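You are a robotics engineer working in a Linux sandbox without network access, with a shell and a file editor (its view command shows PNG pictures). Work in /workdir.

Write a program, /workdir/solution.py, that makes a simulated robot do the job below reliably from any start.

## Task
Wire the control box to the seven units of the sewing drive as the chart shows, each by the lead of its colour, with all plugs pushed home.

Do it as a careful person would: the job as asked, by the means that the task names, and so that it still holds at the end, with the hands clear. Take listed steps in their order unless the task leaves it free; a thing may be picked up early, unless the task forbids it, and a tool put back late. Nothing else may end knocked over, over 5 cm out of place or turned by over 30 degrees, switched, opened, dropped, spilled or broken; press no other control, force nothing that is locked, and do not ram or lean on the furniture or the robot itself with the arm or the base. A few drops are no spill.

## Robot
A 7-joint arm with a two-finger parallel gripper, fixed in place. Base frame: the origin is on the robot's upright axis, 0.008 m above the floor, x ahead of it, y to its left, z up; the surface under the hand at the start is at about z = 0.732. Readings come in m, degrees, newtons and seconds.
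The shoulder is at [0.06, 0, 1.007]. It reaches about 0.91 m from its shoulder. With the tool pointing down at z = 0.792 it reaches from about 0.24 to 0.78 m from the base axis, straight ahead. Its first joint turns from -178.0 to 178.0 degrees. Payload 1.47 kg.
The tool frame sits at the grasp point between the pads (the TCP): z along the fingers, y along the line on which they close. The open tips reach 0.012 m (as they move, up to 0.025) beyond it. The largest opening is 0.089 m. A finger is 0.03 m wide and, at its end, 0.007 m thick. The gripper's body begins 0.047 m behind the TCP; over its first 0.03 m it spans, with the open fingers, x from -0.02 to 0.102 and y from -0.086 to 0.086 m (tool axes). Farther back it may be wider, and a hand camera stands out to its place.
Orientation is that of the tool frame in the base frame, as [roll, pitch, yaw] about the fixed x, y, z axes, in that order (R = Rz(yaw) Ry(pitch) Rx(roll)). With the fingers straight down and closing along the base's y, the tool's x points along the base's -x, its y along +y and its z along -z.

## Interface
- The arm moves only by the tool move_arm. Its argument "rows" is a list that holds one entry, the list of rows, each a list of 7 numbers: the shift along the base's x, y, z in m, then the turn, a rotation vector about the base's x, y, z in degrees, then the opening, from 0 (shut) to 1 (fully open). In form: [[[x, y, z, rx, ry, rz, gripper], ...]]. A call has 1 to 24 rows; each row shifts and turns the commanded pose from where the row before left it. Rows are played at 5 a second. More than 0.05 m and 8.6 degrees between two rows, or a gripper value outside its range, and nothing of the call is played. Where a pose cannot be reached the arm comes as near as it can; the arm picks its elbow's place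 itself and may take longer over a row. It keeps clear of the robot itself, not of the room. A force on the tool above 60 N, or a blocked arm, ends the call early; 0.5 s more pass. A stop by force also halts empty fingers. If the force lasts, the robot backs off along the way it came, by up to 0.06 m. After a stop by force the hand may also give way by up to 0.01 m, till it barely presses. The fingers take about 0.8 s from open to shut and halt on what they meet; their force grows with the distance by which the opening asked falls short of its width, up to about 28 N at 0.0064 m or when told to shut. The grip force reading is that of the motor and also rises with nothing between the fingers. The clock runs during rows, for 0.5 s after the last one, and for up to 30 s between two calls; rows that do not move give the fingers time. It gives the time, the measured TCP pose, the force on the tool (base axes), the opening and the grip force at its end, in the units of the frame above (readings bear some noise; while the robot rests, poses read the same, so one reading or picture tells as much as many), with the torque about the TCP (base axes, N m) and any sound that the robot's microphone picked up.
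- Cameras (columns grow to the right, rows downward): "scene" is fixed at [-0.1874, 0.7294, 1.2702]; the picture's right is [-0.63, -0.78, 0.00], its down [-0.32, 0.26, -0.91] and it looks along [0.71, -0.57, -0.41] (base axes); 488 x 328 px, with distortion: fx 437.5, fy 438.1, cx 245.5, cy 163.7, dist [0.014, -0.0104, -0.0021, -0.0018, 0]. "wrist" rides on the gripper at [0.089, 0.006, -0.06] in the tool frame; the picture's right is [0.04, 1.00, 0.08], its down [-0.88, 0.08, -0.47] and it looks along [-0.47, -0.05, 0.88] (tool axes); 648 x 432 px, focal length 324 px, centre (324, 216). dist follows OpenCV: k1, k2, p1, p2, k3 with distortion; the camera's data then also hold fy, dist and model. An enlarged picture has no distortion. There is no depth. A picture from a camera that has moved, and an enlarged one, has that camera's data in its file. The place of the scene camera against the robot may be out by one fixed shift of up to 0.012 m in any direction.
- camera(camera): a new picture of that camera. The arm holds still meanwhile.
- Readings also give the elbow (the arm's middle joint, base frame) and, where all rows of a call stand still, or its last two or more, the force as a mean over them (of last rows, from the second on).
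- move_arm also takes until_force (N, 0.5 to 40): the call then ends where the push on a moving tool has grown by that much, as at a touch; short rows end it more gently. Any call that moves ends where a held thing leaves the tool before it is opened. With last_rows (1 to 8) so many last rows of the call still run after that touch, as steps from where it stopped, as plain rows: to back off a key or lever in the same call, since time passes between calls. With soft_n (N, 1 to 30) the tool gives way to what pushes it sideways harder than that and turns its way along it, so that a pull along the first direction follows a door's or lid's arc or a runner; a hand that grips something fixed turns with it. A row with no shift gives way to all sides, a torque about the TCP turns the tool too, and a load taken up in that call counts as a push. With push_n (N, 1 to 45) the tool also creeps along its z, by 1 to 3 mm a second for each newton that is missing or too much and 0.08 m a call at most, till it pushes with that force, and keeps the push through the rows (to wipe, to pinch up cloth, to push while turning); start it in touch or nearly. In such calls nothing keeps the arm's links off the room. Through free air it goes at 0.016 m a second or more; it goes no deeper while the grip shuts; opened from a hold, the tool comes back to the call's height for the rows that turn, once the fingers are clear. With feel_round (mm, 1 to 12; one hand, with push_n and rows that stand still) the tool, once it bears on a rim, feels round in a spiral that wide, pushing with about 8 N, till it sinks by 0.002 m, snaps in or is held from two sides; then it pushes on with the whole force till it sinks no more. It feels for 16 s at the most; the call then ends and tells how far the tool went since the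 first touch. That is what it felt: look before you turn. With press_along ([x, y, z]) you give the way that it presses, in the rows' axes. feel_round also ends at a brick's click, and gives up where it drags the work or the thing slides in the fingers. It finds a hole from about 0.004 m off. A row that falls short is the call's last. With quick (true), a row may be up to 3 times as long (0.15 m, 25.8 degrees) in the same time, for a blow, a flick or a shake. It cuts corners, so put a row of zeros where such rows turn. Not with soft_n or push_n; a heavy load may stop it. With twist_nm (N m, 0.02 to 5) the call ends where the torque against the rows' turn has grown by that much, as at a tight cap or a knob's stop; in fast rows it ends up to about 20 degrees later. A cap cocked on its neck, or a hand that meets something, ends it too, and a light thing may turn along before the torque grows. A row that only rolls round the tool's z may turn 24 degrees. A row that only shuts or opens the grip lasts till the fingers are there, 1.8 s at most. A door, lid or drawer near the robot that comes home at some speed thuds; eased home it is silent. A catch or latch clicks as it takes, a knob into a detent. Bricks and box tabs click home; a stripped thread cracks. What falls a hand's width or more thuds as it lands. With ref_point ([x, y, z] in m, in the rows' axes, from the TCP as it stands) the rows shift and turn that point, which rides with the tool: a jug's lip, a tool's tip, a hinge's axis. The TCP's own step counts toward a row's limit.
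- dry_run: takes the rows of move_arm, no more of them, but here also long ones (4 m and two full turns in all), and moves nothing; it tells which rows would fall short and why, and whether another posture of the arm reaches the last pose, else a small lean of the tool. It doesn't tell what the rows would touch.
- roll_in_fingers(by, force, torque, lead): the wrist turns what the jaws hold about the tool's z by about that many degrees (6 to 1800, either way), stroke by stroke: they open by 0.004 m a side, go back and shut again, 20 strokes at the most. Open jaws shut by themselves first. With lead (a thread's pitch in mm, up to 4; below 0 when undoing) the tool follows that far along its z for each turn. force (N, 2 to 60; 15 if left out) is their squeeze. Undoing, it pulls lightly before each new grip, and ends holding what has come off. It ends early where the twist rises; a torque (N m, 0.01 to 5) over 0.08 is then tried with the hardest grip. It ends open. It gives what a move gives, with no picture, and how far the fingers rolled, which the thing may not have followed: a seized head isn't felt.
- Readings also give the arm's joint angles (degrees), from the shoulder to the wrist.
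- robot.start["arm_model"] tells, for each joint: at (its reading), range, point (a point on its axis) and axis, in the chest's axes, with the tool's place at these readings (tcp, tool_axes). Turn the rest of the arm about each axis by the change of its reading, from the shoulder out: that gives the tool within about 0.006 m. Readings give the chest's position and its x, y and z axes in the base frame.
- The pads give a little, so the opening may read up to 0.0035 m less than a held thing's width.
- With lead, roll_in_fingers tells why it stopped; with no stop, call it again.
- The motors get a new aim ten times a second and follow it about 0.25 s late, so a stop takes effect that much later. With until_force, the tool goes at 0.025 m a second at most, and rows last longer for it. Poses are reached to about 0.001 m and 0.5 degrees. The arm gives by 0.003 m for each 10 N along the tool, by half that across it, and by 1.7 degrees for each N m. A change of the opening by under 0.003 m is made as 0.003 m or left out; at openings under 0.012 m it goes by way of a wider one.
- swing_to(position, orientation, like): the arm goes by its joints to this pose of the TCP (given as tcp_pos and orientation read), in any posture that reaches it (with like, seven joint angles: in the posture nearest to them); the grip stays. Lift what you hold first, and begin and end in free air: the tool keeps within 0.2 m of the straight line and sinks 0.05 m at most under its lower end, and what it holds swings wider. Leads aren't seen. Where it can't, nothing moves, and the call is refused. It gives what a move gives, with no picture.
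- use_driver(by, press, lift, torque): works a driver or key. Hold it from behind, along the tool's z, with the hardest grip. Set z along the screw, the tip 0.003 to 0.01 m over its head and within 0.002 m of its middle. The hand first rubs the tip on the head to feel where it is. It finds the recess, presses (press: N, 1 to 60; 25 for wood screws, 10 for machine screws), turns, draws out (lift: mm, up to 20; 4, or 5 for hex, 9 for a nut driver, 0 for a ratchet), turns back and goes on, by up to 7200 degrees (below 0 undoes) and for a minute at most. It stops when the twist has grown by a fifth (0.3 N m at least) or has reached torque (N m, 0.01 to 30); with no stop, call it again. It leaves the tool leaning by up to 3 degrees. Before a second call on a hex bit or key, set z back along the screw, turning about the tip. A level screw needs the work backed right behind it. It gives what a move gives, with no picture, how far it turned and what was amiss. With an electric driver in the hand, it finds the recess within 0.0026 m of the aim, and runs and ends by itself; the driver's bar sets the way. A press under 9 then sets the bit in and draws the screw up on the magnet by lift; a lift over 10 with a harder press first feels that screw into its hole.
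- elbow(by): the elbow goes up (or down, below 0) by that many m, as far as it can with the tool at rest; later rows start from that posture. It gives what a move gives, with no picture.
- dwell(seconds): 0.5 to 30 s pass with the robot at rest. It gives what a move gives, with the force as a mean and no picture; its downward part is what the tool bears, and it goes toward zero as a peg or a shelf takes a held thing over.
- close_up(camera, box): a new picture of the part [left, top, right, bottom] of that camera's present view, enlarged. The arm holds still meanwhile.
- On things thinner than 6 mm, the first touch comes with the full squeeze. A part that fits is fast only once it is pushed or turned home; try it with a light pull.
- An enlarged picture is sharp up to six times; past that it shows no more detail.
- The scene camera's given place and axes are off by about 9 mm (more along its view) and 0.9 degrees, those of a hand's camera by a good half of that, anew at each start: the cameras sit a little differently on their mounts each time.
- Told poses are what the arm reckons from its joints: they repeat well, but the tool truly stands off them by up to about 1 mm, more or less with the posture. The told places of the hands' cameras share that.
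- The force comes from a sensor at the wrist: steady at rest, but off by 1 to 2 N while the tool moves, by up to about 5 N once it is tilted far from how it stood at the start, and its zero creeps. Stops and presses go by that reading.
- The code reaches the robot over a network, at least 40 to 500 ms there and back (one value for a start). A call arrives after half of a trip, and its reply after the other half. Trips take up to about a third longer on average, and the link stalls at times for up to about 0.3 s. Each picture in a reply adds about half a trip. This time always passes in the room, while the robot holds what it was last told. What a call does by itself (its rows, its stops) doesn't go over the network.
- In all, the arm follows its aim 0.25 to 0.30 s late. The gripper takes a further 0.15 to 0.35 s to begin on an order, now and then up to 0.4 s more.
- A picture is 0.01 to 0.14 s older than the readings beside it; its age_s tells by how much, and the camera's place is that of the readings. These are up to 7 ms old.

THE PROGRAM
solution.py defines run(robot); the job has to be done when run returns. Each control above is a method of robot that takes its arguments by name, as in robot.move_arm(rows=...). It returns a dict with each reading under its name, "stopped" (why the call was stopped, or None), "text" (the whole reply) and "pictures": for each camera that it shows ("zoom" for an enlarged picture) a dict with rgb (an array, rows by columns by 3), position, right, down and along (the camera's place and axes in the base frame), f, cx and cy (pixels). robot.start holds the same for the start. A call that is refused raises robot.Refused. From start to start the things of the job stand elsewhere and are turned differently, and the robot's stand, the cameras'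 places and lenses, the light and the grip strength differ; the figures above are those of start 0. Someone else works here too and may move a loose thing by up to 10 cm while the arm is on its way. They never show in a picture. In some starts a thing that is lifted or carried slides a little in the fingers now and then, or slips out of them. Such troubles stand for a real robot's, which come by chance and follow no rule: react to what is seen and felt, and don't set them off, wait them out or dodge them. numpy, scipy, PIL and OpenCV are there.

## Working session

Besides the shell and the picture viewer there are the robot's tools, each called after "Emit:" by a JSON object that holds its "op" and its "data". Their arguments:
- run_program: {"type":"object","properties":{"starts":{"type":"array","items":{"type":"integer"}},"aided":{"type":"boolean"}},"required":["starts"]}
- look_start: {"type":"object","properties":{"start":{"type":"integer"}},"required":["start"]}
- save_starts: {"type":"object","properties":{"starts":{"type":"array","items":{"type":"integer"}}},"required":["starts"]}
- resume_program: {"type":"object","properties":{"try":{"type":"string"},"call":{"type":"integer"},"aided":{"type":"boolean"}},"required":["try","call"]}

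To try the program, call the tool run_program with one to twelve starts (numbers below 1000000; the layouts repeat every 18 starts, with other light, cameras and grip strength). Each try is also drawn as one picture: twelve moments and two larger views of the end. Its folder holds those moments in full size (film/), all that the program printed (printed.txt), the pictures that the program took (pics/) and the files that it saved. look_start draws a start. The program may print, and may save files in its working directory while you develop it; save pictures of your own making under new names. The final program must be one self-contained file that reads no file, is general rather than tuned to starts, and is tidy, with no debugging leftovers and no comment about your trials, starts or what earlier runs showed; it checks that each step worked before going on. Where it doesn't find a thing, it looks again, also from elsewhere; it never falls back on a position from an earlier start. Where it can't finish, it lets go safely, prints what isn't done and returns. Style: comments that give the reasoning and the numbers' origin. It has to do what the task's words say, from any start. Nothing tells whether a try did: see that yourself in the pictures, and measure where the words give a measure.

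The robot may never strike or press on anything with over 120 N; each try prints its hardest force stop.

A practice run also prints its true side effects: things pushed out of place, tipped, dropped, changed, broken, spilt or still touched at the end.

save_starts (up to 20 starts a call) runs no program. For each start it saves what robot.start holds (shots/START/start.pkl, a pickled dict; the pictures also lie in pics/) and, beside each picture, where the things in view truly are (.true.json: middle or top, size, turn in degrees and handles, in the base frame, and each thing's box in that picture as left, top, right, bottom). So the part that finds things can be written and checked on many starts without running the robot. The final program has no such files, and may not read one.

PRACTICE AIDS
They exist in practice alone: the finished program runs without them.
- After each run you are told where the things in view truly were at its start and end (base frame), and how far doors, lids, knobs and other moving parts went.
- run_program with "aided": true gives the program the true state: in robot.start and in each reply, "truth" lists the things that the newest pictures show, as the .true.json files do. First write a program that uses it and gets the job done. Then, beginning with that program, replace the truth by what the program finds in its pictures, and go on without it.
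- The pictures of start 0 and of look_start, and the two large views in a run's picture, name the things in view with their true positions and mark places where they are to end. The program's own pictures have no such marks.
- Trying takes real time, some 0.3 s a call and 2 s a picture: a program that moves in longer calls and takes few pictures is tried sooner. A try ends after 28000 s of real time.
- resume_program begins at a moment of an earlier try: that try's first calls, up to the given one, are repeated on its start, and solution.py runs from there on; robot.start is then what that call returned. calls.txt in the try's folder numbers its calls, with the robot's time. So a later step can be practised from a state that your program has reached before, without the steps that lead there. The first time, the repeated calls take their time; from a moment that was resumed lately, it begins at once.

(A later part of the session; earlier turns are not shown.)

View /workdir/v/m.png

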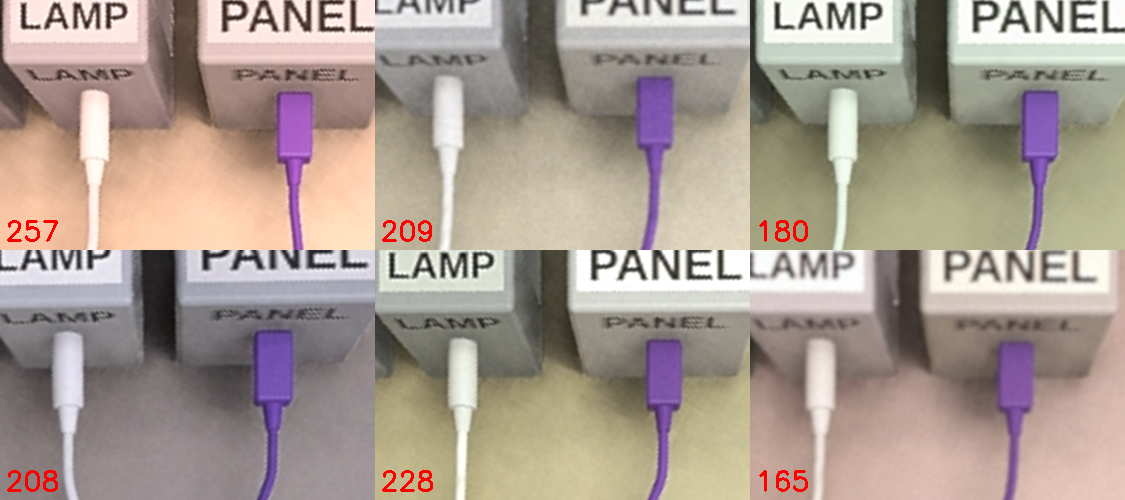

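View /workdir/runs/064_start180/film.png

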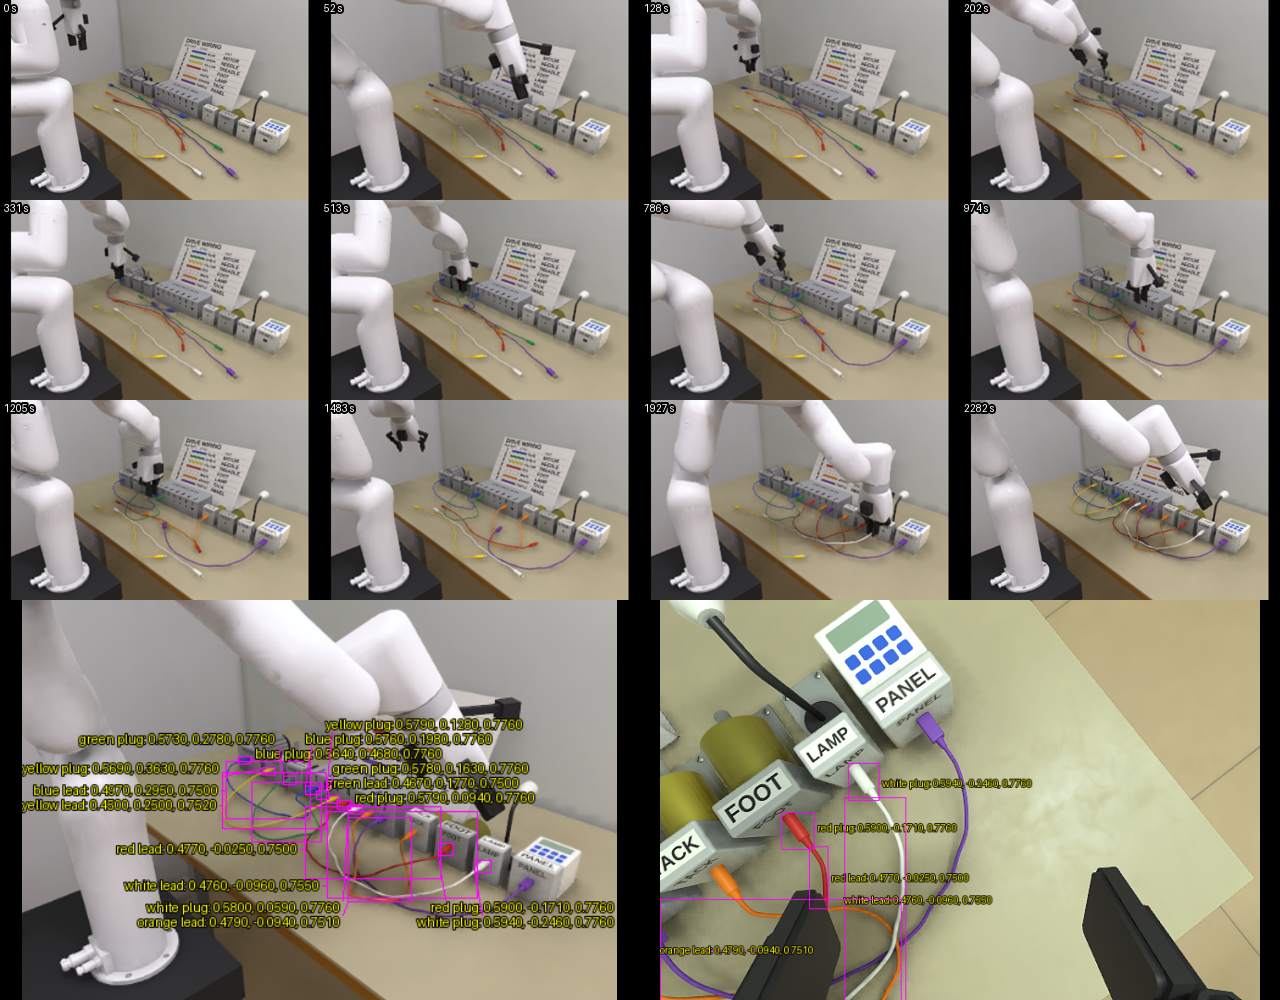

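```bash
cd /workdir && cmp solution.py final_v15.py && python3 -m py_compile solution.py && echo same-and-compiles; grep -n "^import\|^from\|print(" solution.py; echo ---; grep -niE "(#|\"\"\").*\b(trial|starts?|runs|debug|todo|earlier|practice|truth)\b" solution.py; echo ---; sed -n 1,22p solution.py
```

```text
same-and-compiles
13:import cv2
14:import numpy as np
15:from scipy import ndimage
16:from scipy.optimize import least_squares, linear_sum_assignment
17:from scipy.sparse.csgraph import dijkstra
18:from scipy.spatial.transform import Rotation
2042:        print("Stopped:", "the hand met something" if isinstance(trouble, Caught) else trouble)
2047:        print("Not done: no lead is plugged in.")
2049:        print(f"Not done: the {socket.colour} lead is not in {socket.name}.")
---
469:        """The front edge is the one change of colour that runs the whole length of the bench. A median wipes out the cords."""
486:        # either way round. The survey starts near the nearer limit and ends near the other.
935:        """Where a lead is last seen, going along it from near `start`, and its bearing there. None if it is not seen."""
1367:        """Start the pin in its hole. Its tapered nose finds that from 1.4 mm off, so the spots to try lie 1.8 mm apart."""
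1388:        """Bring the plug to the socket and start its pin in the hole. Returns the hand's place for having it home, or None."""
1664:        """Whether the plug's half of the cord runs into such a loop, or lies against it."""
---
"""Wire the control box to the seven units of the sewing drive, as its chart shows.

Survey  finds the fourteen sockets and reads the chart. The pins are 3 to 11 mm wide and the hand's camera sits
        several millimetres off its told place, so the camera is first calibrated on the box's own print.
Scene   sorts a picture of the bench by colour and finds the plugs in it; Layout joins the pictures into a map.
Grasp   tells where the fingers have room on the bench, and Hold how a plug sits between them.
Hand    picks a plug up, looks at it in the fingers, feels for the hole and pushes till the plug snaps home.
Job     looks the bench over before every step, frees plugs that can't be had where they lie, and checks that
        those in their sockets are still home.

Lengths are in metres, angles in degrees and forces in newtons.
"""
import cv2
import numpy as np
from scipy import ndimage
from scipy.optimize import least_squares, linear_sum_assignment
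from scipy.sparse.csgraph import dijkstra
from scipy.spatial.transform import Rotation

UP = np.array([0.0, 0.0, 1.0])
UPRIGHT = np.zeros(3)
```

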